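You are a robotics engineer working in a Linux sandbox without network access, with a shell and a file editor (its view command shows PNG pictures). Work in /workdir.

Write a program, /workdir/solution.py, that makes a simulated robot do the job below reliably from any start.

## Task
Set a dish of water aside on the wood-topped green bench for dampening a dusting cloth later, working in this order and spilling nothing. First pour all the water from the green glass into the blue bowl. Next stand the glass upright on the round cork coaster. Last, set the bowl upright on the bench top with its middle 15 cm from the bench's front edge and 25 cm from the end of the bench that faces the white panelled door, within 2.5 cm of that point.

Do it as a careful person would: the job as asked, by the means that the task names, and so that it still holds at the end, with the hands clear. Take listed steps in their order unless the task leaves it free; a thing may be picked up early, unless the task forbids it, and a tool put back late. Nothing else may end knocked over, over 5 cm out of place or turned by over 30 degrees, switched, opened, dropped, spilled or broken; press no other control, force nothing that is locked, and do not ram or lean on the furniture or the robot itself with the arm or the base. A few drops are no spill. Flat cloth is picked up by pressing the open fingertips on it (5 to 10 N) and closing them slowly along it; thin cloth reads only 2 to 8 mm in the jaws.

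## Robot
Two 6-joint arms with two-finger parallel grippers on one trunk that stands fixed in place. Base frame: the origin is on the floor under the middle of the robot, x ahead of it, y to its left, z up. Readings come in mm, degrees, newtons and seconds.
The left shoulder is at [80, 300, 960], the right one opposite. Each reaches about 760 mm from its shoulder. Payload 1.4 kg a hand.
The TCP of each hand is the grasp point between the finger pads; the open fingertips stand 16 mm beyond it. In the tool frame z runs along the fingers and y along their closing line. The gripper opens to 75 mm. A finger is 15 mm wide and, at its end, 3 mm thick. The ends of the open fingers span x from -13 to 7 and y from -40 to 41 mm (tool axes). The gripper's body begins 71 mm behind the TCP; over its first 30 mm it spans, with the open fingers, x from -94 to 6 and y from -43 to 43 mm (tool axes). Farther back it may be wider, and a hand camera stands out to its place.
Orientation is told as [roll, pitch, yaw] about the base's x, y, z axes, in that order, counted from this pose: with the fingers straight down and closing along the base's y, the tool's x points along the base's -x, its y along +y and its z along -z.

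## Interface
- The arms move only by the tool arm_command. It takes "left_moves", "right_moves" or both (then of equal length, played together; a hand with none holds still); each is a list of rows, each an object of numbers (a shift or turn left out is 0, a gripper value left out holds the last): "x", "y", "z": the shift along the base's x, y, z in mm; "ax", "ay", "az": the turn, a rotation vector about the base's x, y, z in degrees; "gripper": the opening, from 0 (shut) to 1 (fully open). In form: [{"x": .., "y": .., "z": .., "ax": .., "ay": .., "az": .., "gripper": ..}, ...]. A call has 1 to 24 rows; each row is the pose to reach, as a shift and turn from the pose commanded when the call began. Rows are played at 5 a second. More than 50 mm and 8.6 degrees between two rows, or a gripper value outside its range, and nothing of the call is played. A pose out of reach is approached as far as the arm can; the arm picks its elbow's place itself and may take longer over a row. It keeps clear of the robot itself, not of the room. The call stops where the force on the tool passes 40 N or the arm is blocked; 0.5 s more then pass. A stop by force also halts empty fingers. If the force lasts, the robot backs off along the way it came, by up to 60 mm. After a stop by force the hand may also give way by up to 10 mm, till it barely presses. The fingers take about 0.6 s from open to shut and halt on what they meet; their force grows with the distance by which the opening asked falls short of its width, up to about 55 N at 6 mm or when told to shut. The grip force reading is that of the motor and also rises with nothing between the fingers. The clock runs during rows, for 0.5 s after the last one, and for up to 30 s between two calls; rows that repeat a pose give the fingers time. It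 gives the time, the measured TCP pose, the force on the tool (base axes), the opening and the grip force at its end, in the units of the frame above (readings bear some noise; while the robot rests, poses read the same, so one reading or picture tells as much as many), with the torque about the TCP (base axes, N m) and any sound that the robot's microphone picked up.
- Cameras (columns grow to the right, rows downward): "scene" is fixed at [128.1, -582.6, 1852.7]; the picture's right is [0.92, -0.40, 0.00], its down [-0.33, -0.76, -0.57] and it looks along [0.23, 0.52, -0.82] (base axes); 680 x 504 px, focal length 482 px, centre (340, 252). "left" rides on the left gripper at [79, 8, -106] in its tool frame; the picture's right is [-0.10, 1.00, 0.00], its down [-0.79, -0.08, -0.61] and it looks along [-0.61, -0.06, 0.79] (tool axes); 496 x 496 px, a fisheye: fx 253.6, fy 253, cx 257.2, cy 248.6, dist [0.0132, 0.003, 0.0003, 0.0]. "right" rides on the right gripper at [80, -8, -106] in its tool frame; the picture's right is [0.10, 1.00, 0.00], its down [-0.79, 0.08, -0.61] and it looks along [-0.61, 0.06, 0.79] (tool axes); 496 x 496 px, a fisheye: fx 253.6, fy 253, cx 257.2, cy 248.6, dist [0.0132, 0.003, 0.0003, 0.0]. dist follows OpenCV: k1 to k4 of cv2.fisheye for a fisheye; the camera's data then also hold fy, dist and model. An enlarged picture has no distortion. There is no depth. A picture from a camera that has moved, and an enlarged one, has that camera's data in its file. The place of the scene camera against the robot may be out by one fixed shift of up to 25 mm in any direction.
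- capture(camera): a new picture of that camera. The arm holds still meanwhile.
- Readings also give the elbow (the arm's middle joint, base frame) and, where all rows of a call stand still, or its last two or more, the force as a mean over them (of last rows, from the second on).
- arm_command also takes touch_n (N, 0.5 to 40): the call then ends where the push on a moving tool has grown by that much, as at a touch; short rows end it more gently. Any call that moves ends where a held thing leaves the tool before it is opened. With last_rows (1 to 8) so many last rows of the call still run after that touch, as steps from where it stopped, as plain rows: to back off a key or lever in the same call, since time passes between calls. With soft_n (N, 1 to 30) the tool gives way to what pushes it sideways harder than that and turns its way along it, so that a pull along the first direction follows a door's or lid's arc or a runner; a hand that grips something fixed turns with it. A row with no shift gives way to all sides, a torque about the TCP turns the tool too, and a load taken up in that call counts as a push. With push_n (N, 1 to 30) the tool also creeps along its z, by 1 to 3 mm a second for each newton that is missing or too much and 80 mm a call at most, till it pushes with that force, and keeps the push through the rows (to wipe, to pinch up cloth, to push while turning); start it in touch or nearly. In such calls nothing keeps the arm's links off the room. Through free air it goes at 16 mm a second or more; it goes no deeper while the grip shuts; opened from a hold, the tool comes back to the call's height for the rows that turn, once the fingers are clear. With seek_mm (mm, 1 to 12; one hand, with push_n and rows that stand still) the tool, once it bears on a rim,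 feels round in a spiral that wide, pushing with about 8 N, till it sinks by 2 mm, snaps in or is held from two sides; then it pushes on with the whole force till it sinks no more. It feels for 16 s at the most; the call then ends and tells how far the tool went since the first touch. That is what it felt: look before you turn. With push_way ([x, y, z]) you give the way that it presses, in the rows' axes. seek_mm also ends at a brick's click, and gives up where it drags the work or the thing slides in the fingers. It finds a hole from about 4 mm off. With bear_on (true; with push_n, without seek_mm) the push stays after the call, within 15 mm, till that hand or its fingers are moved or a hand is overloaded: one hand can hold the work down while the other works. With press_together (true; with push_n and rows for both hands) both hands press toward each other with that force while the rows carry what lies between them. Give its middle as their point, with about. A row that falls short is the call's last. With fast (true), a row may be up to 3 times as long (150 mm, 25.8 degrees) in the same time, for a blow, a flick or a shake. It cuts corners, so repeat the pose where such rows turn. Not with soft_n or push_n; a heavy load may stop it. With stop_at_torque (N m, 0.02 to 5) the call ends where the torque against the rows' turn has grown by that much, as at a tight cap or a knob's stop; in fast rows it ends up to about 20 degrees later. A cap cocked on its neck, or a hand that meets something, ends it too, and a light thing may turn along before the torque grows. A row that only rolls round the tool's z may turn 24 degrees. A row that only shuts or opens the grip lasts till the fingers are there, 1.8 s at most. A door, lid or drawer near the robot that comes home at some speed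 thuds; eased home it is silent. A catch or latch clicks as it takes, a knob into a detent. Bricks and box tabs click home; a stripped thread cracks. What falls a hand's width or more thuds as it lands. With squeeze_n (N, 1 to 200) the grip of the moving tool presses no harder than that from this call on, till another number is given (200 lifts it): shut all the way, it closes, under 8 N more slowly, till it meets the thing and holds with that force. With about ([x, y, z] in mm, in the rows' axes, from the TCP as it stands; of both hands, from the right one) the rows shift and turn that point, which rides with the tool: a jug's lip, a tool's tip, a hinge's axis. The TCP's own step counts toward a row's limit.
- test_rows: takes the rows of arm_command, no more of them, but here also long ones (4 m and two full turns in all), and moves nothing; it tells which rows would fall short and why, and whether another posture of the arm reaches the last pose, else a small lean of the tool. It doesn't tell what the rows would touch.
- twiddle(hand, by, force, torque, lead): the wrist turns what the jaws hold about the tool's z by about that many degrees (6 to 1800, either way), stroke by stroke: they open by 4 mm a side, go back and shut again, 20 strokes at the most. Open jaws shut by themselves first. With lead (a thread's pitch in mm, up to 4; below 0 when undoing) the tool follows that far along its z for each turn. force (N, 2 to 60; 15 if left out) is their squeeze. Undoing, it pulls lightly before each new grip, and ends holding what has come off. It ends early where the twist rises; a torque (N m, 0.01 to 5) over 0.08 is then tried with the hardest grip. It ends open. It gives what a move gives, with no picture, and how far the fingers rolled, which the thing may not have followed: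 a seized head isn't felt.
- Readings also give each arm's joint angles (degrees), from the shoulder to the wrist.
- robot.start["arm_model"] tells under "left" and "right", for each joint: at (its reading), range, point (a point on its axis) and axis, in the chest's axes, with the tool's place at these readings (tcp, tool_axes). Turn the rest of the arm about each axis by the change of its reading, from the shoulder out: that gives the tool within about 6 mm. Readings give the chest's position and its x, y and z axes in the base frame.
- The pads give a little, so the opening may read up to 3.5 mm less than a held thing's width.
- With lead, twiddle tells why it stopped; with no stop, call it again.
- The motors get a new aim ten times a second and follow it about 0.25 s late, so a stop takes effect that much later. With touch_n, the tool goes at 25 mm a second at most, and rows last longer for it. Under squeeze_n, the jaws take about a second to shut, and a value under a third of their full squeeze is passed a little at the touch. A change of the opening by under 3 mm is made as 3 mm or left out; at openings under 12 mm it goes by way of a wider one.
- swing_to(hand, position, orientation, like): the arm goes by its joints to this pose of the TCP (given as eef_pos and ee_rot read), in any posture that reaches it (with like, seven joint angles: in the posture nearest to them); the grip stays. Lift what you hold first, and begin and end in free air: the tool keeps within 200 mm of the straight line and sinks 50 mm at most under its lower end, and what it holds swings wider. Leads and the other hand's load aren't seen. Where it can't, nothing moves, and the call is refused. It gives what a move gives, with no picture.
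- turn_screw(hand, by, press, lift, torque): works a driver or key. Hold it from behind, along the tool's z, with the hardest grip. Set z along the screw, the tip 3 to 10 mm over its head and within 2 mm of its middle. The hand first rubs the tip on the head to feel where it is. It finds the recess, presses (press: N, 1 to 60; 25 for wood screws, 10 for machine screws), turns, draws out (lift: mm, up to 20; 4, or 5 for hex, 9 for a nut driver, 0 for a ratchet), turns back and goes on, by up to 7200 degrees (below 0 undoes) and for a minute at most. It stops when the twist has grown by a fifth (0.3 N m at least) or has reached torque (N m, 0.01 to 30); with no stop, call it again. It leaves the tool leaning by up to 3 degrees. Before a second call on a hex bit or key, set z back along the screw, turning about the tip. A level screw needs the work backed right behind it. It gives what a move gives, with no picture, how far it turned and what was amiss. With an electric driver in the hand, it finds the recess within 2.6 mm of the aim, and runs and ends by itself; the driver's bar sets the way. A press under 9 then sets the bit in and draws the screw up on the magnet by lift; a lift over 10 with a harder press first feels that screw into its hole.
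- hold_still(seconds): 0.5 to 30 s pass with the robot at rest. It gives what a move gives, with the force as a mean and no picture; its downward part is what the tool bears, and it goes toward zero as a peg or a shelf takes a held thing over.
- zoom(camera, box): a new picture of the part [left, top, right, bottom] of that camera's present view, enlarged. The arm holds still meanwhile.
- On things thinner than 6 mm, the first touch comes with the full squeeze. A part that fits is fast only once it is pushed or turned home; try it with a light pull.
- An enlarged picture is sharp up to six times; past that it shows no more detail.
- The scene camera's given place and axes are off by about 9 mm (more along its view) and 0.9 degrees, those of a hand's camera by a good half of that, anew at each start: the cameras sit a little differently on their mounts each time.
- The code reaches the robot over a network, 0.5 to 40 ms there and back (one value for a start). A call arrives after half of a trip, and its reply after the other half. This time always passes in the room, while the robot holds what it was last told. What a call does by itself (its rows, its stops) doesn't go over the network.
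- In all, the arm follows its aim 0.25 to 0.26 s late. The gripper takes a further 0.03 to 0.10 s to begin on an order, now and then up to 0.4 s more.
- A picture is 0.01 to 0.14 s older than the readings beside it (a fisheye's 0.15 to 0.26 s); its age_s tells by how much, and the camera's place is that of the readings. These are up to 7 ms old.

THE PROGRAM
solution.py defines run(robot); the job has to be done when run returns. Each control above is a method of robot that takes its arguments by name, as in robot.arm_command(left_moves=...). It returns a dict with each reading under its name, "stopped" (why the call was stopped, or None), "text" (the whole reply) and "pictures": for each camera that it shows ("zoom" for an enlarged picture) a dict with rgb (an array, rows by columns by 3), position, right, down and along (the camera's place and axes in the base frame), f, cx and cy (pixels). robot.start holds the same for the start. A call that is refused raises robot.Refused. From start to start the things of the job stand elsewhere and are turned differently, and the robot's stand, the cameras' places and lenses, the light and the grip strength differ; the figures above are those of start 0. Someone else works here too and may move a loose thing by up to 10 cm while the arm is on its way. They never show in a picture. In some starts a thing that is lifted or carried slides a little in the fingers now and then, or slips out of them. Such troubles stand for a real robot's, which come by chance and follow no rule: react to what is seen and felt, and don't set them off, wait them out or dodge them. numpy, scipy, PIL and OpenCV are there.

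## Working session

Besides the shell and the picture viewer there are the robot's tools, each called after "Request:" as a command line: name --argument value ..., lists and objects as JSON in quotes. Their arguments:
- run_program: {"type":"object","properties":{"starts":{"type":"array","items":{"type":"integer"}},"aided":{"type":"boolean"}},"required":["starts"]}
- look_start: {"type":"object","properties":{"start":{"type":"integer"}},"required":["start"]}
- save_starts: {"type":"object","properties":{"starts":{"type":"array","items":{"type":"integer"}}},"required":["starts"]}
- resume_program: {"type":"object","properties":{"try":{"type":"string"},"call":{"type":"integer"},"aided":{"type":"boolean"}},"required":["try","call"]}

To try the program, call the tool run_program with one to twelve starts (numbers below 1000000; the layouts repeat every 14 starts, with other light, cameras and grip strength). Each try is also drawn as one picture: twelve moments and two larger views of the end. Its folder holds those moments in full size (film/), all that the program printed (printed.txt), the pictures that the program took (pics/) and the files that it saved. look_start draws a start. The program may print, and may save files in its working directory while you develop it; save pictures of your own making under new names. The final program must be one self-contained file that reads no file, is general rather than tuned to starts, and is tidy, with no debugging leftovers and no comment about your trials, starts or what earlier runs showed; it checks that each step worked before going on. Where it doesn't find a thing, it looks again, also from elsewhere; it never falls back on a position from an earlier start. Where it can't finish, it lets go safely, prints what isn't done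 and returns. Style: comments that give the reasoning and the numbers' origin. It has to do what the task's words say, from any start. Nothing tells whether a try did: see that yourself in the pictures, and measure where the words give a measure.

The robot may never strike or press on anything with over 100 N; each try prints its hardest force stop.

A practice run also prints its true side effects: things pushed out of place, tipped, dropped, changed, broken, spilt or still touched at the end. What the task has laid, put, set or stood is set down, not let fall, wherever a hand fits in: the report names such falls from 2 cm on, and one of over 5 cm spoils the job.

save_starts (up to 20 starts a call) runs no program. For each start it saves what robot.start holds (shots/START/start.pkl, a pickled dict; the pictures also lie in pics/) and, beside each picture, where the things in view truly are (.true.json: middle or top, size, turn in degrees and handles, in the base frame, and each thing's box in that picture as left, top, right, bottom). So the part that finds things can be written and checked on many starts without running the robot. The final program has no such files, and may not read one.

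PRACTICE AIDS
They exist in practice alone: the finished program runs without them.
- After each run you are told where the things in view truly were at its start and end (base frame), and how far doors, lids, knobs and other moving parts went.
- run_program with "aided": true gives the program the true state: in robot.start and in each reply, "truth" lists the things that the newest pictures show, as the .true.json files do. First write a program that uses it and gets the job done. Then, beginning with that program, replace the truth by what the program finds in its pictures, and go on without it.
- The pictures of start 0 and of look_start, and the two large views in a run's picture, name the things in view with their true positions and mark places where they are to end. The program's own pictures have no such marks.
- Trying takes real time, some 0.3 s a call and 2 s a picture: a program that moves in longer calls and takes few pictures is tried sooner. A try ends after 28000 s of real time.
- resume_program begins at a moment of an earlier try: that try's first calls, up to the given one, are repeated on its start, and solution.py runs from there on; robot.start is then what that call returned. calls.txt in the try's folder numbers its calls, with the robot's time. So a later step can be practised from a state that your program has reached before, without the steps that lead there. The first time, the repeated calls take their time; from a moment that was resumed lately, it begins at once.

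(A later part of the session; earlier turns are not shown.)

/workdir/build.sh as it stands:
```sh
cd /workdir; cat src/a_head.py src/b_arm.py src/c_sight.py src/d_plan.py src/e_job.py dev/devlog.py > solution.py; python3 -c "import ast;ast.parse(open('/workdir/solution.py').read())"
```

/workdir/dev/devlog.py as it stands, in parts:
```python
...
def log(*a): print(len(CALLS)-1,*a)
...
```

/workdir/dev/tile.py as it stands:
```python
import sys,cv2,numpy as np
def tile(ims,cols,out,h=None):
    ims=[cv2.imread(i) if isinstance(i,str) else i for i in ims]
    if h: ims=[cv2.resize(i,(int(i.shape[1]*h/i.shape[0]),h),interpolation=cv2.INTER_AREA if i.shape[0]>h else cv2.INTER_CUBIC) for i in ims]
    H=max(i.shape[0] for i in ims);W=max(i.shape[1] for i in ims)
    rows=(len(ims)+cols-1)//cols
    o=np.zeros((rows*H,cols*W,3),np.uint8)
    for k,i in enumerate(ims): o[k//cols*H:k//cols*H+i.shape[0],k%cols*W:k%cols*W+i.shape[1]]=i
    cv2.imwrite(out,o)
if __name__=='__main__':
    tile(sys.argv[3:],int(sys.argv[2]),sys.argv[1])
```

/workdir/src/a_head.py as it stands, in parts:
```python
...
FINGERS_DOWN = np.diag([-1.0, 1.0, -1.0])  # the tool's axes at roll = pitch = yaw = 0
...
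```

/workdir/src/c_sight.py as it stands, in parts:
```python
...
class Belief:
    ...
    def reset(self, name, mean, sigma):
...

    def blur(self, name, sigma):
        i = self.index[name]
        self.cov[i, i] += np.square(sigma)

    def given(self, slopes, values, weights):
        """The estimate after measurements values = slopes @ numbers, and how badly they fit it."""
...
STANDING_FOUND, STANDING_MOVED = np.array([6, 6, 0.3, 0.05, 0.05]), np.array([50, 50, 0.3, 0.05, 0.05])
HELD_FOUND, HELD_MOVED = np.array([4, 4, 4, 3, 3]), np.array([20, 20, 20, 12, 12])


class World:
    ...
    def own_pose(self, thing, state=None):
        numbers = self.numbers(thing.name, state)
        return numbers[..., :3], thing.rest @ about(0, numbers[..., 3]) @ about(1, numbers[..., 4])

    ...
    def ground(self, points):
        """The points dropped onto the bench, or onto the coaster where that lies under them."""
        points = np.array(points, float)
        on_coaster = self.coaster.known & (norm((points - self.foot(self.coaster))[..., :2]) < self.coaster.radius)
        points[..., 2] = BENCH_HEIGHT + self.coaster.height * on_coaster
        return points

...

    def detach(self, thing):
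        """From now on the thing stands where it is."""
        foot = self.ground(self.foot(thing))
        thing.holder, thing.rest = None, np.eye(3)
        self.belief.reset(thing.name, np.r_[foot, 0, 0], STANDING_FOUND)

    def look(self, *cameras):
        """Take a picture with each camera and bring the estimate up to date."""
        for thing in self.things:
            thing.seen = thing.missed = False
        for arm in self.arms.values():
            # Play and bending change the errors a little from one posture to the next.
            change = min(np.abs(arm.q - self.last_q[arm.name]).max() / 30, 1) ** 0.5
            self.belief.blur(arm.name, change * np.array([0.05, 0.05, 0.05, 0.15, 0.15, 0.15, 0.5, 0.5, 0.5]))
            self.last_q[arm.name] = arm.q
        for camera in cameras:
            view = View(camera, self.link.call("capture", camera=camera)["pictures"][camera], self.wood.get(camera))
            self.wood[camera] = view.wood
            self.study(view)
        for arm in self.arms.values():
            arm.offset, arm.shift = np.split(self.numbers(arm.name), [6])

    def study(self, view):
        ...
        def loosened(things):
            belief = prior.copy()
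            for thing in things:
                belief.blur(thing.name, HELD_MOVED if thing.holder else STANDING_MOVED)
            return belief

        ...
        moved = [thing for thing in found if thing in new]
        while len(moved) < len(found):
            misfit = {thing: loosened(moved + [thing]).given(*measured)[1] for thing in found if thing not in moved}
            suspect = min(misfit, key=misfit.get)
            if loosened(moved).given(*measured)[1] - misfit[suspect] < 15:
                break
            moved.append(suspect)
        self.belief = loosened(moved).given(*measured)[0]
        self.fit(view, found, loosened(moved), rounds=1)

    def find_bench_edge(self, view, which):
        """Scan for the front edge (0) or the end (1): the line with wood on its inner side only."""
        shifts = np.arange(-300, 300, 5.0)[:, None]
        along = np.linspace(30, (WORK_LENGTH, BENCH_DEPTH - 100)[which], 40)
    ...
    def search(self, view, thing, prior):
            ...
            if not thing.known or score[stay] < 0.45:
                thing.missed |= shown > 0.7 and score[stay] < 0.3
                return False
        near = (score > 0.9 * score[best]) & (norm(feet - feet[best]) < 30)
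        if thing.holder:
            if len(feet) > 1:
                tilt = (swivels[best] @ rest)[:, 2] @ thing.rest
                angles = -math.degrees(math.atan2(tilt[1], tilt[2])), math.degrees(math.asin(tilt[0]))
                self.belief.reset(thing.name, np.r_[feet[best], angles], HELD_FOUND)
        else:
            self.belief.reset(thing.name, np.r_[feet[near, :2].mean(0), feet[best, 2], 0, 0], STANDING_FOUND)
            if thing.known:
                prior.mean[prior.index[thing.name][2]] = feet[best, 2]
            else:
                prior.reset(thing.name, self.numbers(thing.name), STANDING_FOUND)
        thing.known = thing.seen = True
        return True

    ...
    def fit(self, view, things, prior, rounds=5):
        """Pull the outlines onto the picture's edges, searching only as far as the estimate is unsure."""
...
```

View /workdir/tmp/a.png

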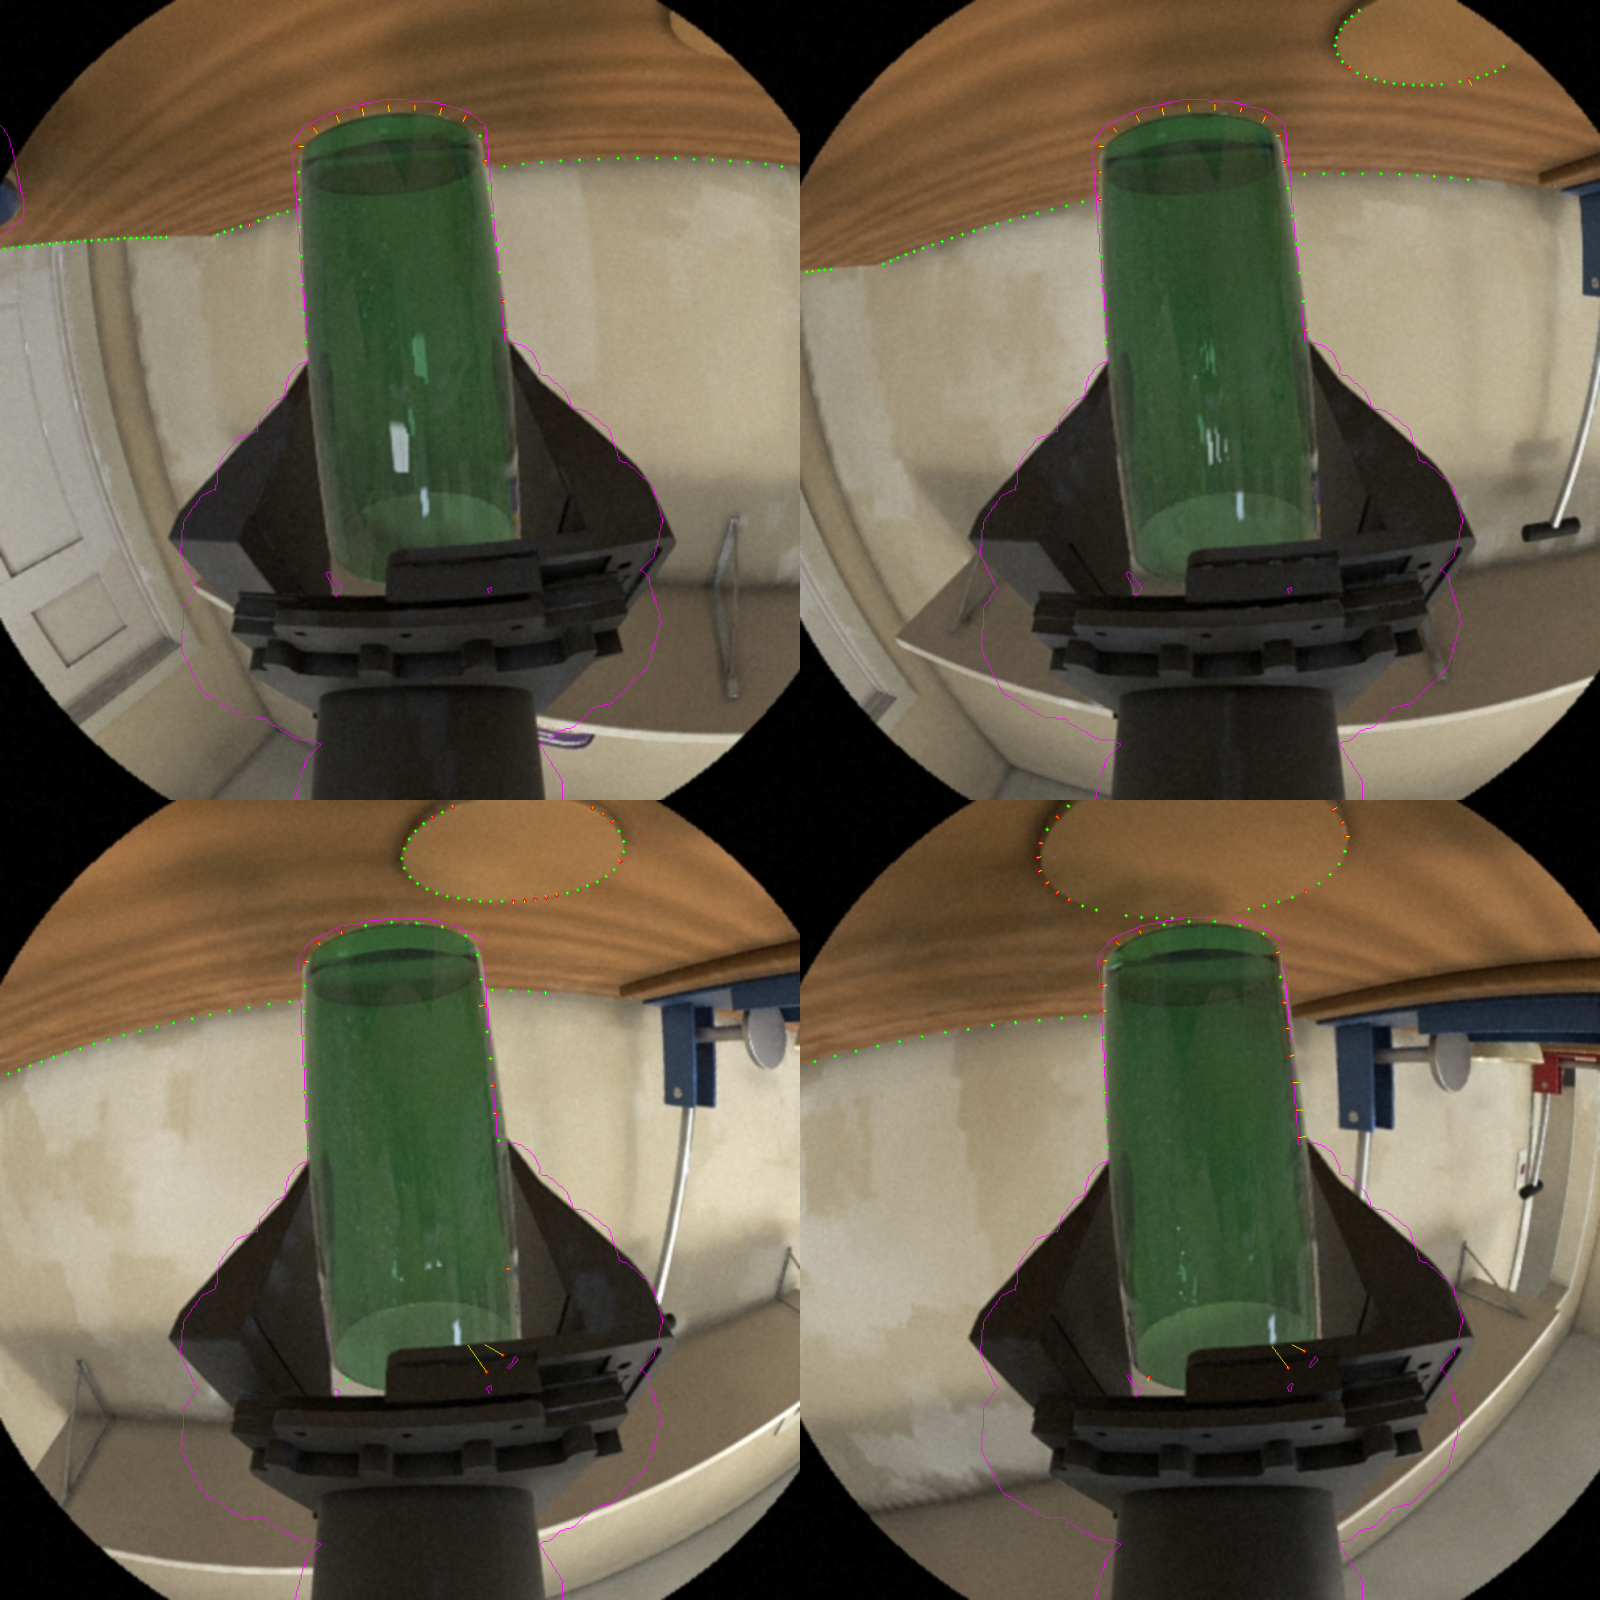

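```bash
cd /workdir/dev; cat > tr.py <<'E'
import pickle,sys
for f in ('a_head','b_arm'): exec(open(f'/workdir/src/{f}.py').read())
np.set_printoptions(precision=1,suppress=True,linewidth=200)
L=pickle.load(open(f'../runs/{sys.argv[1]}/log.pkl','rb')); key=sys.argv[2]; h='left' if key=='glass' else 'right'; last=None
for k,(n,kw,r) in enumerate(L):
    if 'left_eef_pos' in r: R=r
    if R[h+'_gripper_width']>72: continue
    for t in r.get('truth') or []:
        if key in t['name']:
            A=Rotation.from_euler('xyz',R[h+'_ee_rot'],degrees=True).as_matrix()@FINGERS_DOWN
            s=(R['time_s'],)
            if s!=last: print(k,R['time_s'],'in tool',(np.array(t['centre'])-R[h+'_eef_pos'])@A,'tilt',t.get('tilt'),'z',t.get('foot_top_z'),'dip %.1f'%np.degrees(np.arcsin(-A[2,2])),'w',R[h+'_gripper_width'],R[h+'_gripper_force'])
            last=s
E
python3 tr.py 008_start0 glass; python3 tr.py 008_start0 bowl
```

```text
33 53.0 in tool [10.8 -1.9  2.6] tilt 0 z [900.0, 1030.0] dip 22.8 w 63.9 54.7
34 55.5 in tool [12.  -1.3  3.3] tilt 1 z [915.0, 1046.0] dip 23.7 w 63.9 55.2
35 56.7 in tool [12.1 -2.5  2.8] tilt 0 z [921.0, 1051.0] dip 22.6 w 63.9 54.7
38 60.5 in tool [11.2 -2.8  4.7] tilt 0 z [919.0, 1050.0] dip 21.9 w 63.9 54.8
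41 64.4 in tool [12.1 -1.1  7.4] tilt 1 z [925.0, 1057.0] dip 21.0 w 63.9 54.9
44 68.6 in tool [10.6  0.   5.9] tilt 29 z [923.0, 1081.0] dip 40.0 w 63.9 54.8
45 69.7 in tool [10.3 -0.2  5.7] tilt 30 z [916.0, 1073.0] dip 41.2 w 63.9 54.9
48 74.8 in tool [8.  0.9 3. ] tilt 72 z [961.0, 1086.0] dip 48.9 w 63.9 54.5
49 78.9 in tool [8.9 1.4 1.6] tilt 111 z [990.0, 1119.0] dip 30.0 w 63.9 54.5
50 82.5 in tool [8.8 1.5 1.5] tilt 111 z [990.0, 1119.0] dip 30.1 w 63.9 54.8
53 88.8 in tool [12.1 -1.6  7.3] tilt 0 z [913.0, 1044.0] dip 22.6 w 63.5 51.3
54 89.9 in tool [11.5 -1.   7.1] tilt 1 z [917.0, 1048.0] dip 22.2 w 63.5 52.0
57 102.3 in tool [11.8 -0.4  5.9] tilt 1 z [933.0, 1064.0] dip 22.7 w 63.5 51.8
60 105.9 in tool [11.7 -1.7  4.8] tilt 1 z [964.0, 1095.0] dip 22.8 w 63.5 51.9
63 109.2 in tool [ 9.5 -3.   2.9] tilt 4 z [998.0, 1133.0] dip 22.6 w 62.8 48.9
66 112.6 in tool [ 9.9 -1.8  0.6] tilt 4 z [979.0, 1114.0] dip 22.3 w 62.8 49.3
69 116.0 in tool [ 7.2 -0.3 -0.5] tilt 7 z [959.0, 1098.0] dip 22.2 w 62.8 48.1
72 119.6 in tool [ 7.7  0.8 -0.6] tilt 7 z [934.0, 1072.0] dip 22.2 w 62.8 47.5
75 122.1 in tool [ 8.1  0.3 -0.5] tilt 4 z [927.0, 1062.0] dip 25.1 w 62.8 47.6
76 123.8 in tool [ 8.2  0.2 -0.5] tilt 4 z [913.0, 1047.0] dip 25.3 w 62.8 47.6
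77 125.0 in tool [ 8.   0.  -0.5] tilt 5 z [911.0, 1047.0] dip 25.0 w 62.8 47.7
78 127.5 in tool [ 6.5  0.9 -0.7] tilt 5 z [905.0, 1041.0] dip 24.6 w 62.8 47.7
79 128.7 in tool [ 7.1  1.1 -0.1] tilt 5 z [905.0, 1041.0] dip 24.6 w 62.8 47.7
106 162.2 in tool [32.8 47.7 21.1] tilt 2 z [898.0, 967.0] dip 34.5 w 7.8 55.2
107 164.8 in tool [34.4 46.3 21.4] tilt 2 z [924.0, 992.0] dip 33.6 w 7.8 55.7
108 165.9 in tool [34.1 47.1 21.2] tilt 2 z [922.0, 991.0] dip 34.1 w 7.8 55.3
111 169.3 in tool [34.5 48.4 21.5] tilt 1 z [924.0, 991.0] dip 34.6 w 7.8 54.5
114 172.8 in tool [34.5 48.4 22.2] tilt 2 z [923.0, 990.0] dip 34.4 w 7.8 54.8
117 175.4 in tool [33.9 47.1 21.6] tilt 1 z [924.0, 990.0] dip 34.4 w 7.8 54.7
118 177.1 in tool [34.1 48.  21.6] tilt 1 z [908.0, 974.0] dip 34.3 w 7.8 55.3
119 179.7 in tool [32.7 48.3 21.7] tilt 1 z [899.0, 965.0] dip 34.5 w 7.8 54.5
120 180.8 in tool [33.  48.5 21.8] tilt 1 z [899.0, 965.0] dip 34.4 w 7.8 54.8
```

```bash
cd /workdir; python3 - <<'E'
s=open('src/c_sight.py').read()
s=s.replace('''    def blur(self, name, sigma):
        i = self.index[name]
        self.cov[i, i] += np.square(sigma)
''','''    def blur(self, name, sigma):
        """Allow for changes: one spread for each number, or rows of numbers that change together."""
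        changes = np.diag(sigma) if np.ndim(sigma) == 1 else sigma
        self.cov[np.ix_(self.index[name], self.index[name])] += changes.T @ changes
''')
s=s.replace('''HELD_FOUND, HELD_MOVED = np.array([4, 4, 4, 3, 3]), np.array([20, 20, 20, 12, 12])
''','''HELD_FOUND = np.array([2, 3, 2, 1.5, 1.5])
''')
s=s.replace('''    def detach(self, thing):''','''    def slips(self, thing):
        """How a held thing may shift between two looks: by 2.5 degrees about the pads, and by a mm or two."""
        foot, rest = self.own_pose(thing)
        swivel = 2.5 * np.r_[np.radians([foot[2], 0, -foot[0]]), rest[1, :2]]
        return np.array([swivel, np.r_[2 * rest[:, 2], 0, 0], *np.diag([0.7, 0.3, 0.7, 0.3, 0.3])])

    def detach(self, thing):''')
s=s.replace('''            thing.seen = thing.missed = False
        for arm''','''            thing.seen = thing.missed = False
            if thing.holder:
                self.belief.blur(thing.name, self.slips(thing))
        for arm''')
s=s.replace("belief.blur(thing.name, HELD_MOVED if thing.holder else STANDING_MOVED)","belief.blur(thing.name, 6 * self.slips(thing) if thing.holder else STANDING_MOVED)")
s=s.replace('''                self.belief.reset(thing.name, np.r_[feet[best], angles], HELD_FOUND)
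''','''                self.belief.reset(thing.name, np.r_[feet[best], angles], 2 * HELD_FOUND)
''')
s=s.replace('''        self.fit(view, found, loosened(moved), rounds=1)
''','''        self.fit(view, found, loosened(moved), rounds=1)
        for thing in found:
            if not (thing.holder or thing.flat):
                self.belief.mean[self.belief.index[thing.name][:3]] = self.ground(self.foot(thing))
''')
open('src/c_sight.py','w').write(s)
E
cd dev; OMP_NUM_THREADS=1 python3 rp.py 008_start0 | grep 'H(' | sed 's/can.*//' | cut -c1-110
```

```text
36 lef gla+[5.8 -2.9 1.6] H(h 77.8 dip 21.7 z 22.6 tilt 0.5 w 63.9) bow-[6.3 -2.6 0. ] 
37 sce gla+[5.1 -2.9 1.2] H(h 78.2 dip 21.4 z 22.2 tilt 0.8 w 63.9) bow+[6.3 -2.6 -0. ] 
39 sce gla+[5. -2.2 0.1] H(h 78.1 dip 22.1 z 20.1 tilt 0.5 w 63.9) bow+[6.3 -2.6 -0. ] 
40 lef gla+[5.2 -2.1 0.2] H(h 77.5 dip 21.9 z 20.2 tilt 0.3 w 63.9) bow+[6.3 -2.7 -0. ] 
42 sce gla+[3.9 -3.3 2. ] H(h 77.4 dip 22.9 z 28.1 tilt 1.9 w 63.9) bow+[6.3 -2.7 -0. ] 
43 lef gla+[4.3 -3.  1.4] H(h 77.0 dip 22.7 z 27.4 tilt 1.7 w 63.9) bow+[6.4 -2.7 -0. ] 
46 sce gla-[3.1 -3.  0.6] H(h 77.0 dip 22.7 z 39.1 tilt 29.6 w 63.9) bow+[6.4 -2.7 -0. ] 
47 lef gla+[3.7 -3.3 1.3] H(h 76.7 dip 22.0 z 40.0 tilt 30.1 w 63.9) bow+[6.4 -2.7 -0. ] 
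51 sce gla+[2.7 -5.7 2.6] H(h 76.0 dip 23.0 z 179.9 tilt 111.0 w 63.9) bow+[6.5 -2.7 -0. ] 
52 lef gla+[3.4 -5.2 1. ] H(h 76.7 dip 22.5 z 178.3 tilt 111.0 w 63.9) bow+[6.7 -2.6 -0. ] 
55 sce gla+[5. -2.5 1. ] H(h 76.7 dip 23.8 z 19.0 tilt 1.8 w 63.5) bow+[6.7 -2.6 -0. ] 
56 lef gla+[4.9 -2.5 0.7] H(h 76.7 dip 23.9 z 18.7 tilt 1.8 w 63.5) bow+[6.7 -2.7 -0. ] 
58 sce gla+[4.1 -4.  1.3] H(h 76.2 dip 24.3 z 35.3 tilt 1.9 w 63.5) bow+[6.7 -2.7 -0. ] 
59 lef gla+[4.4 -3.7 1.1] H(h 76.6 dip 24.0 z 35.1 tilt 1.7 w 63.5) bow+[6.7 -2.7 -0. ] 
61 sce gla+[5.5 -3.  0.5] H(h 77.4 dip 23.4 z 64.5 tilt 1.2 w 63.5) bow+[6.8 -2.7 -0. ] 
62 lef gla+[5.4 -3.  1.1] H(h 77.1 dip 23.3 z 65.1 tilt 1.0 w 63.5) bow+[6.8 -2.7 -0. ] 
64 sce gla+[6.8 -2.3 -2.6] H(h 77.3 dip 25.6 z 98.5 tilt 3.5 w 62.8) bow+[6.8 -2.7 -0. ] 
65 lef gla+[6.5 -2.7 -1.7] H(h 77.2 dip 25.3 z 99.4 tilt 3.5 w 62.8) bow+[6.8 -2.7 0. ] 
67 sce gla+[7.1 -4.2 -1.7] H(h 77.3 dip 25.9 z 80.5 tilt 4.3 w 62.8) bow+[6.8 -2.7 -0. ] 
68 lef gla+[6.8 -4.4 -1. ] H(h 76.6 dip 25.9 z 81.2 tilt 4.4 w 62.8) bow+[6.9 -2.7 0. ] 
70 sce gla+[6.9 -5.3 -1.9] H(h 75.4 dip 28.0 z 62.6 tilt 6.8 w 62.8) bow+[6.9 -2.7 -0. ] 
71 lef gla+[7. -4.8 -1.6] H(h 75.1 dip 28.3 z 62.9 tilt 7.0 w 62.8) bow+[6.9 -2.7 0. ] 
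73 sce gla+[7.1 -5. -2.3] H(h 75.8 dip 29.1 z 36.3 tilt 7.8 w 62.8) bow+[6.9 -2.7 -0. ] 
74 lef gla+[7. -5.9 -0.5] H(h 74.5 dip 28.4 z 38.0 tilt 7.2 w 62.8) bow+[6.8 -2.7 0. ] 
109 rig gla-[7.5 -5.6 -0.5] bow+[7.2 -1.6 -1. ] H(h 50.7 dip 36.4 z 25.0 tilt 0.8 w 7.8) 
110 sce gla+[7.5 -5.5 -0.5] bow+[6.9 -2.5 -1.5] H(h 51.0 dip 36.1 z 24.5 tilt 0.7 w 7.8) 
112 sce gla+[7.5 -5.5 -0.5] bow-[6.7 -4. -2. ] H(h 51.0 dip 36.1 z 25.0 tilt 0.3 w 7.8) 
113 rig gla+[7.5 -5.5 -0.5] bow+[6.3 -3.8 -2.3] H(h 51.3 dip 36.1 z 24.7 tilt 0.4 w 7.8) 
115 sce gla+[7.5 -5.5 -0.5] bow-[5.8 -3.4 -1.8] H(h 51.3 dip 36.1 z 23.2 tilt 0.3 w 7.8) 
116 rig gla+[7.5 -5.5 -0.5] bow+[5.8 -3.6 -1.4] H(h 51.0 dip 36.5 z 23.6 tilt 0.2 w 7.8) 
```

```bash
cd /workdir; sh build.sh
```

```text
(no output)
```

Request:
run_program --starts '[4,1,3,8]' --aided true

```text
start 4: the program ran to its end; ended at 220 s after 158 calls; force stops 0; side effects: none; picture: runs/009_start4/film.png
truly, at the start (base frame, mm): water glass middle [678.0, 111.0, 965.0], turned 96.0 degrees; stoneware bowl middle [576.0, -154.0, 931.0], turned -163.0 degrees; cork coaster middle [814.0, 300.0, 903.0], turned 35.0 degrees; utility bench top top [767.0, 280.0, 900.0], turned -90.0 degrees; empty can middle [600.0, 340.0, 961.0], turned -110.0 degrees; pecan middle [581.0, 665.0, 913.0], turned -99.0 degrees; utility bench cleaning cupboard door middle [489.0, -280.0, 475.0], turned to 0.0 degrees (shut 0.0, open 100.0); utility bench nut cupboard door middle [489.0, 279.0, 475.0], turned to 0.0 degrees (shut 0.0, open 100.0); pecan middle [618.0, 661.0, 913.0], turned -90.0 degrees; pecan middle [656.0, 663.0, 913.0], turned -95.0 degrees
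truly, at the end (base frame, mm): water glass middle [818.0, 301.0, 971.0], turned 136.0 degrees; stoneware bowl middle [631.0, -329.0, 931.0], turned 179.0 degrees; cork coaster middle [814.0, 300.0, 903.0], turned 35.0 degrees; utility bench top top [767.0, 280.0, 900.0], turned -90.0 degrees; empty can middle [600.0, 340.0, 961.0], turned -110.0 degrees; can press ram middle [874.0, 450.0, 957.0], slid to -0.0 (shut -1.0, open 107.0); can press lever middle [970.0, 450.0, 1246.0], turned to -0.0 degrees (shut 0.0, open 80.0)
truly, parts that move: utility bench cleaning cupboard door turns from 0 (shut) to 100 (open) degrees: 0 at the start, 0 to 0 on the way, 0 at the end; utility bench nut cupboard door turns from 0 (shut) to 100 (open) degrees: 0 at the start, 0 to 0 on the way, 0 at the end; can press ram slides from -1 (shut) to 107 (open) mm: -0 at the start, -0 to -0 on the way, -0 at the end; can press lever turns from 0 (shut) to 80 (open) degrees: -0 at the start, -0 to -0 on the way, -0 at the end
w 0.00 width 75.0
108 go left miss 8.5 -> 1.9 w 0.00 width 75.0
110 look_at left  gla+[0.1 -2.1 -0.5] bow+[1.1 -0.4 -0. ] can+[1.1 -2.2 -0. ] coa+[0.1 -2.7 0. ]
110 placed glass [4.  1.6 0. ]
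110 take bowl dip 36 spin 0 merit 91 [-0. -0. -1.] 1
111 go right miss 2.5 -> 2.5 w 0.00 width 75.0
113 look ('scene', 'right')  gla+[0.2 -2. -0.5] bow+[1. -0.3 -0. ] can+[1.1 -2.1 -0. ] coa+[0.1 -2.6 0. ]
114 go right miss 4.5 -> 4.5 w 0.00 width 75.0
116 look ('scene', 'right')  gla+[0.1 -2. -0.5] bow+[1.1 -0.4 -0. ] can+[1. -2.2 -0. ] coa+[0. -2.6 0. ]
117 go right miss 4.1 -> 4.1 w 0.00 width 75.0
119 look ('scene', 'right')  gla+[0.1 -2. -0.5] bow+[1.1 -0.4 -0. ] can+[1. -2.2 0. ] coa+[0. -2.6 0. ]
120 go right miss 4.2 -> 4.2 w 0.00 width 75.0
122 look ('scene', 'right')  gla+[0.2 -2.1 -0.5] bow+[0.9 -0.2 -0. ] can+[0.9 -2.2 0. ] coa+[-0. -2.6 0. ]
124 go right miss 2.4 -> 1.7 w 0.00 width 75.0
126 go right miss 3.7 -> 0.6 w 0.00 width 75.0
127 look ('right',)  gla+[0.2 -2.1 -0.5] bow+[0.8 -0.2 -0. ] can-[0.9 -2.2 0. ] coa-[-0. -2.6 0. ]
131 go right miss 2.7 -> 1.3 w 0.00 width 75.0
133 go right miss 2.9 -> 1.8 w 0.00 width 75.0
134 look ('right',)  gla+[0.2 -2.1 -0.5] bow-[0.8 -0.2 0. ] can-[0.9 -2.2 0. ] coa-[-0. -2.6 0. ]
135 shut 9.1
136 lift miss 2.4 -> 2.4 w 3.70 9.1
138 look ('right', 'scene')  gla+[0.2 -2.1 -0.5] bow+[3.3 1.5 -0.2] H(h 47.0 dip 37.0 z 20.8 tilt 0.7) can+[0.9 -2.2 -0. ] coa+[-0. -2.6 0. ]
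138 stand bowl spin -20.0 [-0. -0. -1.] [ 0. -0.  0.] 1
139 go right miss 5.9 -> 5.9 w 3.70 width 9.1
141 look ('scene', 'right')  gla+[0.2 -2.1 -0.5] bow+[1.8 0.2 -1. ] H(h 47.6 dip 37.2 z 26.1 tilt 0.9) can+[0.9 -2.2 -0. ] coa+[-0. -2.6 0. ]
142 go right miss 5.0 -> 5.0 w 3.70 width 9.1
144 look ('scene', 'right')  gla+[0.2 -2.1 -0.5] bow+[1.4 0.5 -0.8] H(h 47.4 dip 37.8 z 26.2 tilt 1.6) can+[0.8 -2.3 0. ] coa+[-0. -2.6 0. ]
145 go right miss 7.4 -> 7.4 w 3.70 width 9.1
147 look ('scene', 'right')  gla+[0.3 -2.1 -0.5] bow+[0.1 -1.3 -1.1] H(h 47.3 dip 38.1 z 29.0 tilt 1.9) can+[0.9 -2.2 -0. ] coa+[-0. -2.6 0. ]
149 go right miss 7.2 -> 1.0 w 3.08 width 9.1
150 go right miss 1.0 -> 1.0 w 3.08 width 9.1
151 down [ 2.8  0.1 -0.6] 9.1
154 go right miss 4.5 -> 4.5 w 0.00 width 75.0
156 go right miss 0.8 -> 0.8 w 0.00 width 75.0
158 look_at right  gla+[28.4 15.3 -0.5] bow+[0.2 -0.1 -0. ] can+[0.7 -2.4 -0. ] coa+[-0.2 -2.7 0. ]
158 placed bowl [3.2 0.5 0. ]
Done: the water is in the bowl, the glass on the coaster and the bowl at its place.
cpu 45 pictures 73

start 1: the program ran to its end; ended at 117 s after 82 calls; force stops 0; side effects: stoneware bowl blue is still touched; picture: runs/009_start1/film.png
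truly, at the start (base frame, mm): water glass middle [691.0, 61.0, 965.0], turned -132.0 degrees; stoneware bowl middle [543.0, -2.0, 931.0], turned 98.0 degrees; cork coaster middle [559.0, 257.0, 903.0], turned -109.0 degrees; utility bench top top [767.0, 380.0, 900.0], turned -90.0 degrees; empty can middle [542.0, 390.0, 961.0], turned -110.0 degrees; utility bench nut cupboard door middle [489.0, 379.0, 475.0], turned to 0.0 degrees (shut 0.0, open 100.0); utility bench cleaning cupboard door middle [489.0, -180.0, 475.0], turned to 0.0 degrees (shut 0.0, open 100.0)
truly, at the end (base frame, mm): water glass middle [668.0, 69.0, 965.0], turned -130.0 degrees; stoneware bowl middle [543.0, -2.0, 931.0], turned 98.0 degrees; cork coaster middle [559.0, 257.0, 903.0], turned -109.0 degrees; utility bench top top [767.0, 380.0, 900.0], turned -90.0 degrees; empty can middle [542.0, 390.0, 961.0], turned -110.0 degrees
truly, parts that move: utility bench nut cupboard door turns from 0 (shut) to 100 (open) degrees: 0 at the start, 0 to 0 on the way, 0 at the end; utility bench cleaning cupboard door turns from 0 (shut) to 100 (open) degrees: 0 at the start, 0 to 0 on the way, 0 at the end; can press ram slides from -1 (shut) to 107 (open) mm: -0 at the start, -0 to -0 on the way, -0 at the end
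 glass dip 5 spin -20 merit 117 [-0. -0. -1.] 1
15 go left miss 1.8 -> 1.8 w 0.00 width 75.0
17 look ('scene', 'left')  gla+[-3.9 -1. -0. ] bow+[-2.8 -2. -0. ] can-[-3.7 -1.4 0. ] coa+[-3.6 -1.3 0.1]
18 go left miss 3.3 -> 3.3 w 0.00 width 75.0
20 look ('scene', 'left')  gla+[-4. -0.9 -0. ] bow+[-2.8 -1.9 -0. ] can-[-3.6 -1.4 0. ] coa-[-3.6 -1.2 0.1]
21 go left miss 3.3 -> 3.3 w 0.00 width 75.0
23 look ('scene', 'left')  gla+[-3.8 -1. -0. ] bow+[-2.7 -2.  0. ] can+[-3.5 -1.5 -0. ] coa-[-3.4 -1.3 0.1]
24 go left miss 1.0 -> 1.0 w 0.00 width 75.0
27 go left miss 4.4 -> 1.5 w 0.00 width 75.0
28 look ('left',)  gla+[-3.8 -1. -0. ] bow-[-2.6 -2.  0. ] can-[-3.4 -1.5 -0. ] coa-[-3.4 -1.3 0.1]
31 go left miss 3.7 -> 1.0 w 0.00 width 75.0
32 go left miss 0.9 -> 0.9 w 0.00 width 75.0
33 look ('left',)  gla+[-3.7 -0.9 -0. ] bow-[-2.6 -2.  0. ] can-[-3.4 -1.5 -0. ] coa-[-3.3 -1.3 0.1]
34 shut 66.0
35 STOP stopped in row 10 (left hand): the arm was blocked; the commanded pose is now the measured one
35 INTERRUPTED stopped in row 10 (left hand): the arm was blocked; the commanded pose is now the measured one
39 go left miss 4.9 -> 3.8 w 3.37 width 66.0
40 down [-1.4  0.3 -0.7] 66.0
45 go left miss 24.4 -> 2.2 w 0.00 width 75.0
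48 take glass dip 5 spin -20 merit 119 [-0. -0. -1.] 1
49 go left miss 4.6 -> 4.6 w 0.00 width 75.0
51 look ('scene', 'left')  gla+[-2.9 -0.8 -0. ] bow+[-2.8 -2. -0. ] can+[-3.6 -1.6 0. ] coa-[-3.5 -1.3 0.1]
53 go left miss 5.4 -> 1.9 w 0.00 width 75.0
56 go left miss 15.4 -> 1.6 w 0.00 width 75.0
57 look ('left',)  gla+[-2.9 -0.8 -0. ] bow-[-2.7 -1.9 -0. ] can-[-3.5 -1.5 -0. ] coa-[-3.5 -1.2 0.1]
61 go left miss 2.7 -> 4.8 w 0.00 width 75.0
63 go left miss 7.4 -> 1.3 w 0.00 width 75.0
64 look ('left',)  gla+[-2.9 -0.8 -0. ] bow-[-2.7 -1.9 -0. ] can-[-3.5 -1.5 -0. ] coa-[-3.5 -1.2 0.1]
65 shut 66.4
66 STOP stopped in row 10 (left hand): the arm was blocked; the commanded pose is now the measured one
66 INTERRUPTED stopped in row 10 (left hand): the arm was blocked; the commanded pose is now the measured one
68 STOP stopped in row 3 (left hand): the arm was blocked; the commanded pose is now the measured one
Not done: pouring the water into the bowl, standing the glass on the coaster, setting the bowl at its place; stopped in row 3 (left hand): the arm was blocked; the commanded pose is now the measured one.
72 go left miss 4.7 -> 4.8 w 4.77 width 66.4
73 down [ 4.7 -1.3 -1.2] 66.3
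79 go left miss 25.8 -> 31.6 w 0.00 width 75.0
cpu 19 pictures 27

start 3: the program ran to its end; ended at 231 s after 167 calls; force stops 0; side effects: none; picture: runs/009_start3/film.png
truly, at the start (base frame, mm): water glass middle [466.0, 451.0, 965.0], turned -56.0 degrees; stoneware bowl middle [499.0, 61.0, 931.0], turned 59.0 degrees; cork coaster middle [749.0, 375.0, 903.0], turned 114.0 degrees; utility bench top top [667.0, 430.0, 900.0], turned -90.0 degrees; empty can middle [500.0, 575.0, 961.0], turned -110.0 degrees; pecan middle [481.0, 815.0, 913.0], turned -99.0 degrees; pecan middle [518.0, 811.0, 913.0], turned -90.0 degrees; pecan middle [481.0, 872.0, 913.0], turned -92.0 degrees; pecan middle [556.0, 813.0, 913.0], turned -95.0 degrees; pecan middle [523.0, 871.0, 913.0], turned -82.0 degrees; pecan middle [585.0, 815.0, 913.0], turned -94.0 degrees; pecan tray middle [540.0, 870.0, 909.0], turned -90.0 degrees; pecan middle [487.0, 924.0, 913.0], turned -90.0 degrees; pecan middle [556.0, 872.0, 913.0], turned -99.0 degrees; pecan middle [520.0, 922.0, 913.0], turned -95.0 degrees; pecan middle [583.0, 868.0, 913.0], turned -90.0 degrees
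truly, at the end (base frame, mm): water glass middle [753.0, 374.0, 971.0], turned -66.0 degrees; stoneware bowl middle [529.0, -181.0, 931.0], turned 37.0 degrees; cork coaster middle [749.0, 375.0, 903.0], turned 114.0 degrees; utility bench top top [667.0, 430.0, 900.0], turned -90.0 degrees; empty can middle [500.0, 575.0, 961.0], turned -110.0 degrees; can press ram middle [774.0, 600.0, 957.0], slid to -0.0 (shut -1.0, open 107.0); pecan middle [518.0, 811.0, 913.0], turned -90.0 degrees; pecan middle [481.0, 815.0, 913.0], turned -99.0 degrees; pecan middle [556.0, 813.0, 913.0], turned -95.0 degrees; pecan middle [585.0, 815.0, 913.0], turned -94.0 degrees; can press lever middle [870.0, 600.0, 1246.0], turned to -0.0 degrees (shut 0.0, open 80.0)
truly, parts that move: can press ram slides from -1 (shut) to 107 (open) mm: -0 at the start, -0 to -0 on the way, -0 at the end; can press lever turns from 0 (shut) to 80 (open) degrees: -0 at the start, -0 to -0 on the way, -0 at the end
 ]
133 go right miss 4.9 -> 4.9 w 3.70 width 7.0
135 look ('scene', 'right')  gla+[-9.7 -8.9 -0.5] bow+[-8.7 -4.3 0.4] H(h 48.8 dip 37.1 z 16.4 tilt 0.3) can+[-7.5 -6.9 -0. ] coa+[-9.7 -7.7 -0. ]
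136 go right miss 3.4 -> 3.4 w 3.70 width 7.0
138 look ('scene', 'right')  gla+[13.6 14.6 -0.5] bow+[-9.1 -5.1 0. ] H(h 48.8 dip 37.5 z 19.0 tilt 0.8) can+[-7.5 -6.9 0. ] coa+[-9.7 -7.7 -0. ]
138 CHANGED the glass has moved
138 stand bowl spin 30.0 [-0. -0. -1.] [0. 0. 0.] 1
139 go right miss 3.2 -> 3.2 w 3.70 width 7.0
141 look ('scene', 'right')  gla+[-9.5 -9.6 -0.5] bow+[-9. -4.  0.6] H(h 48.2 dip 38.1 z 20.6 tilt 0.2) can+[-7.6 -7. -0. ] coa+[-9.7 -7.8 -0. ]
141 CHANGED the glass has moved
141 stand bowl spin 30.0 [-0. -0. -1.] [0. 0. 0.] 1
142 go right miss 2.0 -> 2.0 w 3.70 width 7.0
144 look ('scene', 'right')  gla+[-9.6 -9.2 -0.5] bow+[-9.1 -2.7 1.1] H(h 47.4 dip 38.6 z 21.1 tilt 0.2) can+[-18.5 -50.5 -0. ] coa+[-9.7 -7.7 -0. ]
144 CHANGED the can has moved
144 stand bowl spin 30.0 [-0. -0. -1.] [0. 0. 0.] 1
145 go right miss 2.2 -> 2.2 w 3.70 width 7.0
147 look ('scene', 'right')  gla+[-9.7 -9.2 -0.5] bow+[-10.1 -2.4  1.9] H(h 47.3 dip 38.7 z 24.9 tilt 0.2) can+[-7.6 -7.1 0. ] coa+[-9.7 -7.7 -0. ]
147 CHANGED the can has moved
147 stand bowl spin 30.0 [-0. -0. -1.] [0. 0. 0.] 1
148 go right miss 1.7 -> 1.7 w 3.70 width 7.0
150 look ('scene', 'right')  gla+[-9.7 -9.1 -0.5] bow+[-9.8 -3.7 0.5] H(h 47.2 dip 38.8 z 23.5 tilt 0.1) can+[-17.2 -48.3 -0. ] coa+[-9.7 -7.7 -0. ]
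150 CHANGED the can has moved
150 stand bowl spin 30.0 [-0. -0. -1.] [0. 0. 0.] 1
151 go right miss 2.8 -> 2.8 w 3.70 width 7.0
153 look ('scene', 'right')  gla+[-9.7 -9.1 -0.5] bow+[-10.2 -2.8  1.6] H(h 47.0 dip 39.0 z 24.6 tilt 0.4) can+[-7.5 -6.8 0. ] coa+[-9.7 -7.7 -0. ]
153 CHANGED the can has moved
153 stand bowl spin 30.0 [-0. -0. -1.] [0. 0. 0.] 1
154 go right miss 1.5 -> 1.5 w 3.70 width 7.0
156 look ('scene', 'right')  gla+[-9.7 -9.1 -0.5] bow+[-9.7 -3.5 0.9] H(h 47.6 dip 38.8 z 22.9 tilt 0.3) can+[-7.6 -7. -0. ] coa+[-9.7 -7.7 -0. ]
157 go right miss 1.7 -> 1.7 w 3.70 width 7.0
159 go right miss 3.3 -> 0.9 w 3.80 width 7.0
160 down [ 0.8  0.6 -0.3] 7.0
163 go right miss 3.1 -> 3.1 w 0.00 width 74.9
165 go right miss 1.3 -> 1.3 w 0.00 width 74.9
167 look_at right  gla+[-9.5 -8.5 -0.5] bow+[-8.9 -4.1 -0. ] can+[-7.5 -6.5 -0. ] coa+[-9.5 -7.1 -0. ]
167 placed bowl [ 0.8 -1.4  0. ]
Done: the water is in the bowl, the glass on the coaster and the bowl at its place.
cpu 56 pictures 87

start 8: the program ran to its end; ended at 300 s after 222 calls; force stops 0; side effects: none; picture: runs/009_start8/film.png
truly, at the start (base frame, mm): water glass middle [501.0, 396.0, 965.0], turned -165.0 degrees; stoneware bowl middle [480.0, 46.0, 931.0], turned 12.0 degrees; cork coaster middle [626.0, 533.0, 903.0], turned -54.0 degrees; utility bench top top [617.0, 480.0, 900.0], turned -90.0 degrees; empty can middle [450.0, 560.0, 961.0], turned -110.0 degrees; pecan middle [431.0, 865.0, 913.0], turned -99.0 degrees; closet door middle [349.0, -884.0, 999.0], turned to 0.0 degrees (shut 0.0, open 100.0); pecan middle [468.0, 861.0, 913.0], turned -90.0 degrees
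truly, at the end (base frame, mm): water glass middle [628.0, 533.0, 971.0], turned -125.0 degrees; stoneware bowl middle [477.0, -130.0, 931.0], turned -10.0 degrees; cork coaster middle [626.0, 533.0, 903.0], turned -54.0 degrees; utility bench top top [617.0, 480.0, 900.0], turned -90.0 degrees
truly, parts that move: closet door turns from 0 (shut) to 100 (open) degrees: 0 at the start, 0 to 0 on the way, 0 at the end; can press ram slides from -1 (shut) to 107 (open) mm: -0 at the start, -0 to -0 on the way, -0 at the end; can press lever turns from 0 (shut) to 80 (open) degrees: -0 at the start, -0 to -0 on the way, -0 at the end
-> 1.5 w 0.00 width 75.0
178 go right miss 3.4 -> 1.3 w 0.00 width 75.0
179 look ('right',)  gla+[-0.1 -2.2 -0.5] bow![0.2 -1.  0. ] can-[1.3 -0.  0. ] coa-[0.6 -1.7 -0.3]
179 CHANGED the bowl is gone from its place
181 go right miss 1.3 -> 1.3 w 0.00 width 75.0
183 look_at right  gla+[-0. -2. -0.5] bow+[0.5 -0.9 -0. ] can+[1.4 0.1 -0. ] coa+[0.7 -1.5 -0.3]
183 take bowl dip 36 spin 20 merit 91 [-0. -0. -1.] 1
184 go right miss 1.9 -> 1.9 w 0.00 width 75.0
186 look ('scene', 'right')  gla+[0. -2. -0.5] bow+[0.7 -0.9 -0. ] can+[1.4 0. -0. ] coa+[0.7 -1.4 -0.3]
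187 go right miss 0.5 -> 0.5 w 0.00 width 75.0
189 look ('scene', 'right')  gla+[0. -2. -0.5] bow+[0.7 -0.9 -0. ] can+[1.4 0. 0. ] coa+[0.8 -1.5 -0.3]
190 go right miss 1.7 -> 1.7 w 0.00 width 75.0
192 look ('scene', 'right')  gla+[-0. -2. -0.5] bow+[0.6 -0.9 -0. ] can+[1.4 0. 0. ] coa+[0.7 -1.5 -0.3]
194 go right miss 2.6 -> 1.0 w 0.00 width 75.0
195 go right miss 0.7 -> 0.7 w 0.00 width 75.0
196 look ('right',)  gla+[0. -2. -0.5] bow+[0.7 -0.8 -0. ] can-[1.4 0. 0. ] coa-[0.8 -1.5 -0.3]
197 go right miss 0.6 -> 0.6 w 0.00 width 75.0
198 go right miss 0.5 -> 0.5 w 0.00 width 75.0
199 look ('right',)  gla+[0. -2. -0.5] bow-[0.7 -0.8 0. ] can-[1.4 0. 0. ] coa-[0.8 -1.5 -0.3]
200 shut 7.8
201 lift miss 2.9 -> 2.9 w 3.70 7.8
203 look ('right', 'scene')  gla+[0. -2. -0.5] bow+[1.5 -0.6 0.3] H(h 48.1 dip 35.6 z 21.3 tilt 1.2) can+[1.4 0. -0. ] coa+[0.8 -1.5 -0.3]
203 stand bowl spin 0.0 [-0. -0. -1.] [0. 0. 0.] 1
204 go right miss 4.1 -> 4.1 w 3.70 width 7.8
206 look ('scene', 'right')  gla+[0. -2. -0.5] bow+[0.8 -0.6 -0.2] H(h 47.9 dip 35.9 z 17.8 tilt 0.3) can+[1.4 -0.  0. ] coa+[0.8 -1.5 -0.3]
207 go right miss 3.2 -> 3.2 w 3.70 width 7.8
209 look ('scene', 'right')  gla+[-0. -2.1 -0.5] bow+[0.1 0. -0.5] H(h 47.6 dip 36.4 z 19.5 tilt 0.7) can+[1.4 -0.  0. ] coa+[0.8 -1.5 -0.3]
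210 go right miss 1.4 -> 1.4 w 3.70 width 7.8
212 look ('scene', 'right')  gla+[-0. -2.1 -0.5] bow+[0.2 -2. -0.3] H(h 47.9 dip 36.3 z 20.7 tilt 0.7) can+[1.4 -0. -0. ] coa+[0.7 -1.5 -0.3]
213 go right miss 1.7 -> 1.7 w 3.70 width 7.8
214 go right miss 1.7 -> 1.7 w 3.70 width 7.8
215 down [-0.4 -1.1 -1.4] 7.8
218 go right miss 3.2 -> 3.2 w 0.00 width 74.8
220 go right miss 1.5 -> 1.5 w 0.00 width 74.8
222 look_at right  gla+[-0. -2.6 -0.5] bow+[0.2 -1.7 -0. ] can+[1.4 -0.5 -0. ] coa+[0.7 -2. -0.3]
222 placed bowl [ 0.4 -0.5  0. ]
Done: the water is in the bowl, the glass on the coaster and the bowl at its place.
cpu 70 pictures 111
```

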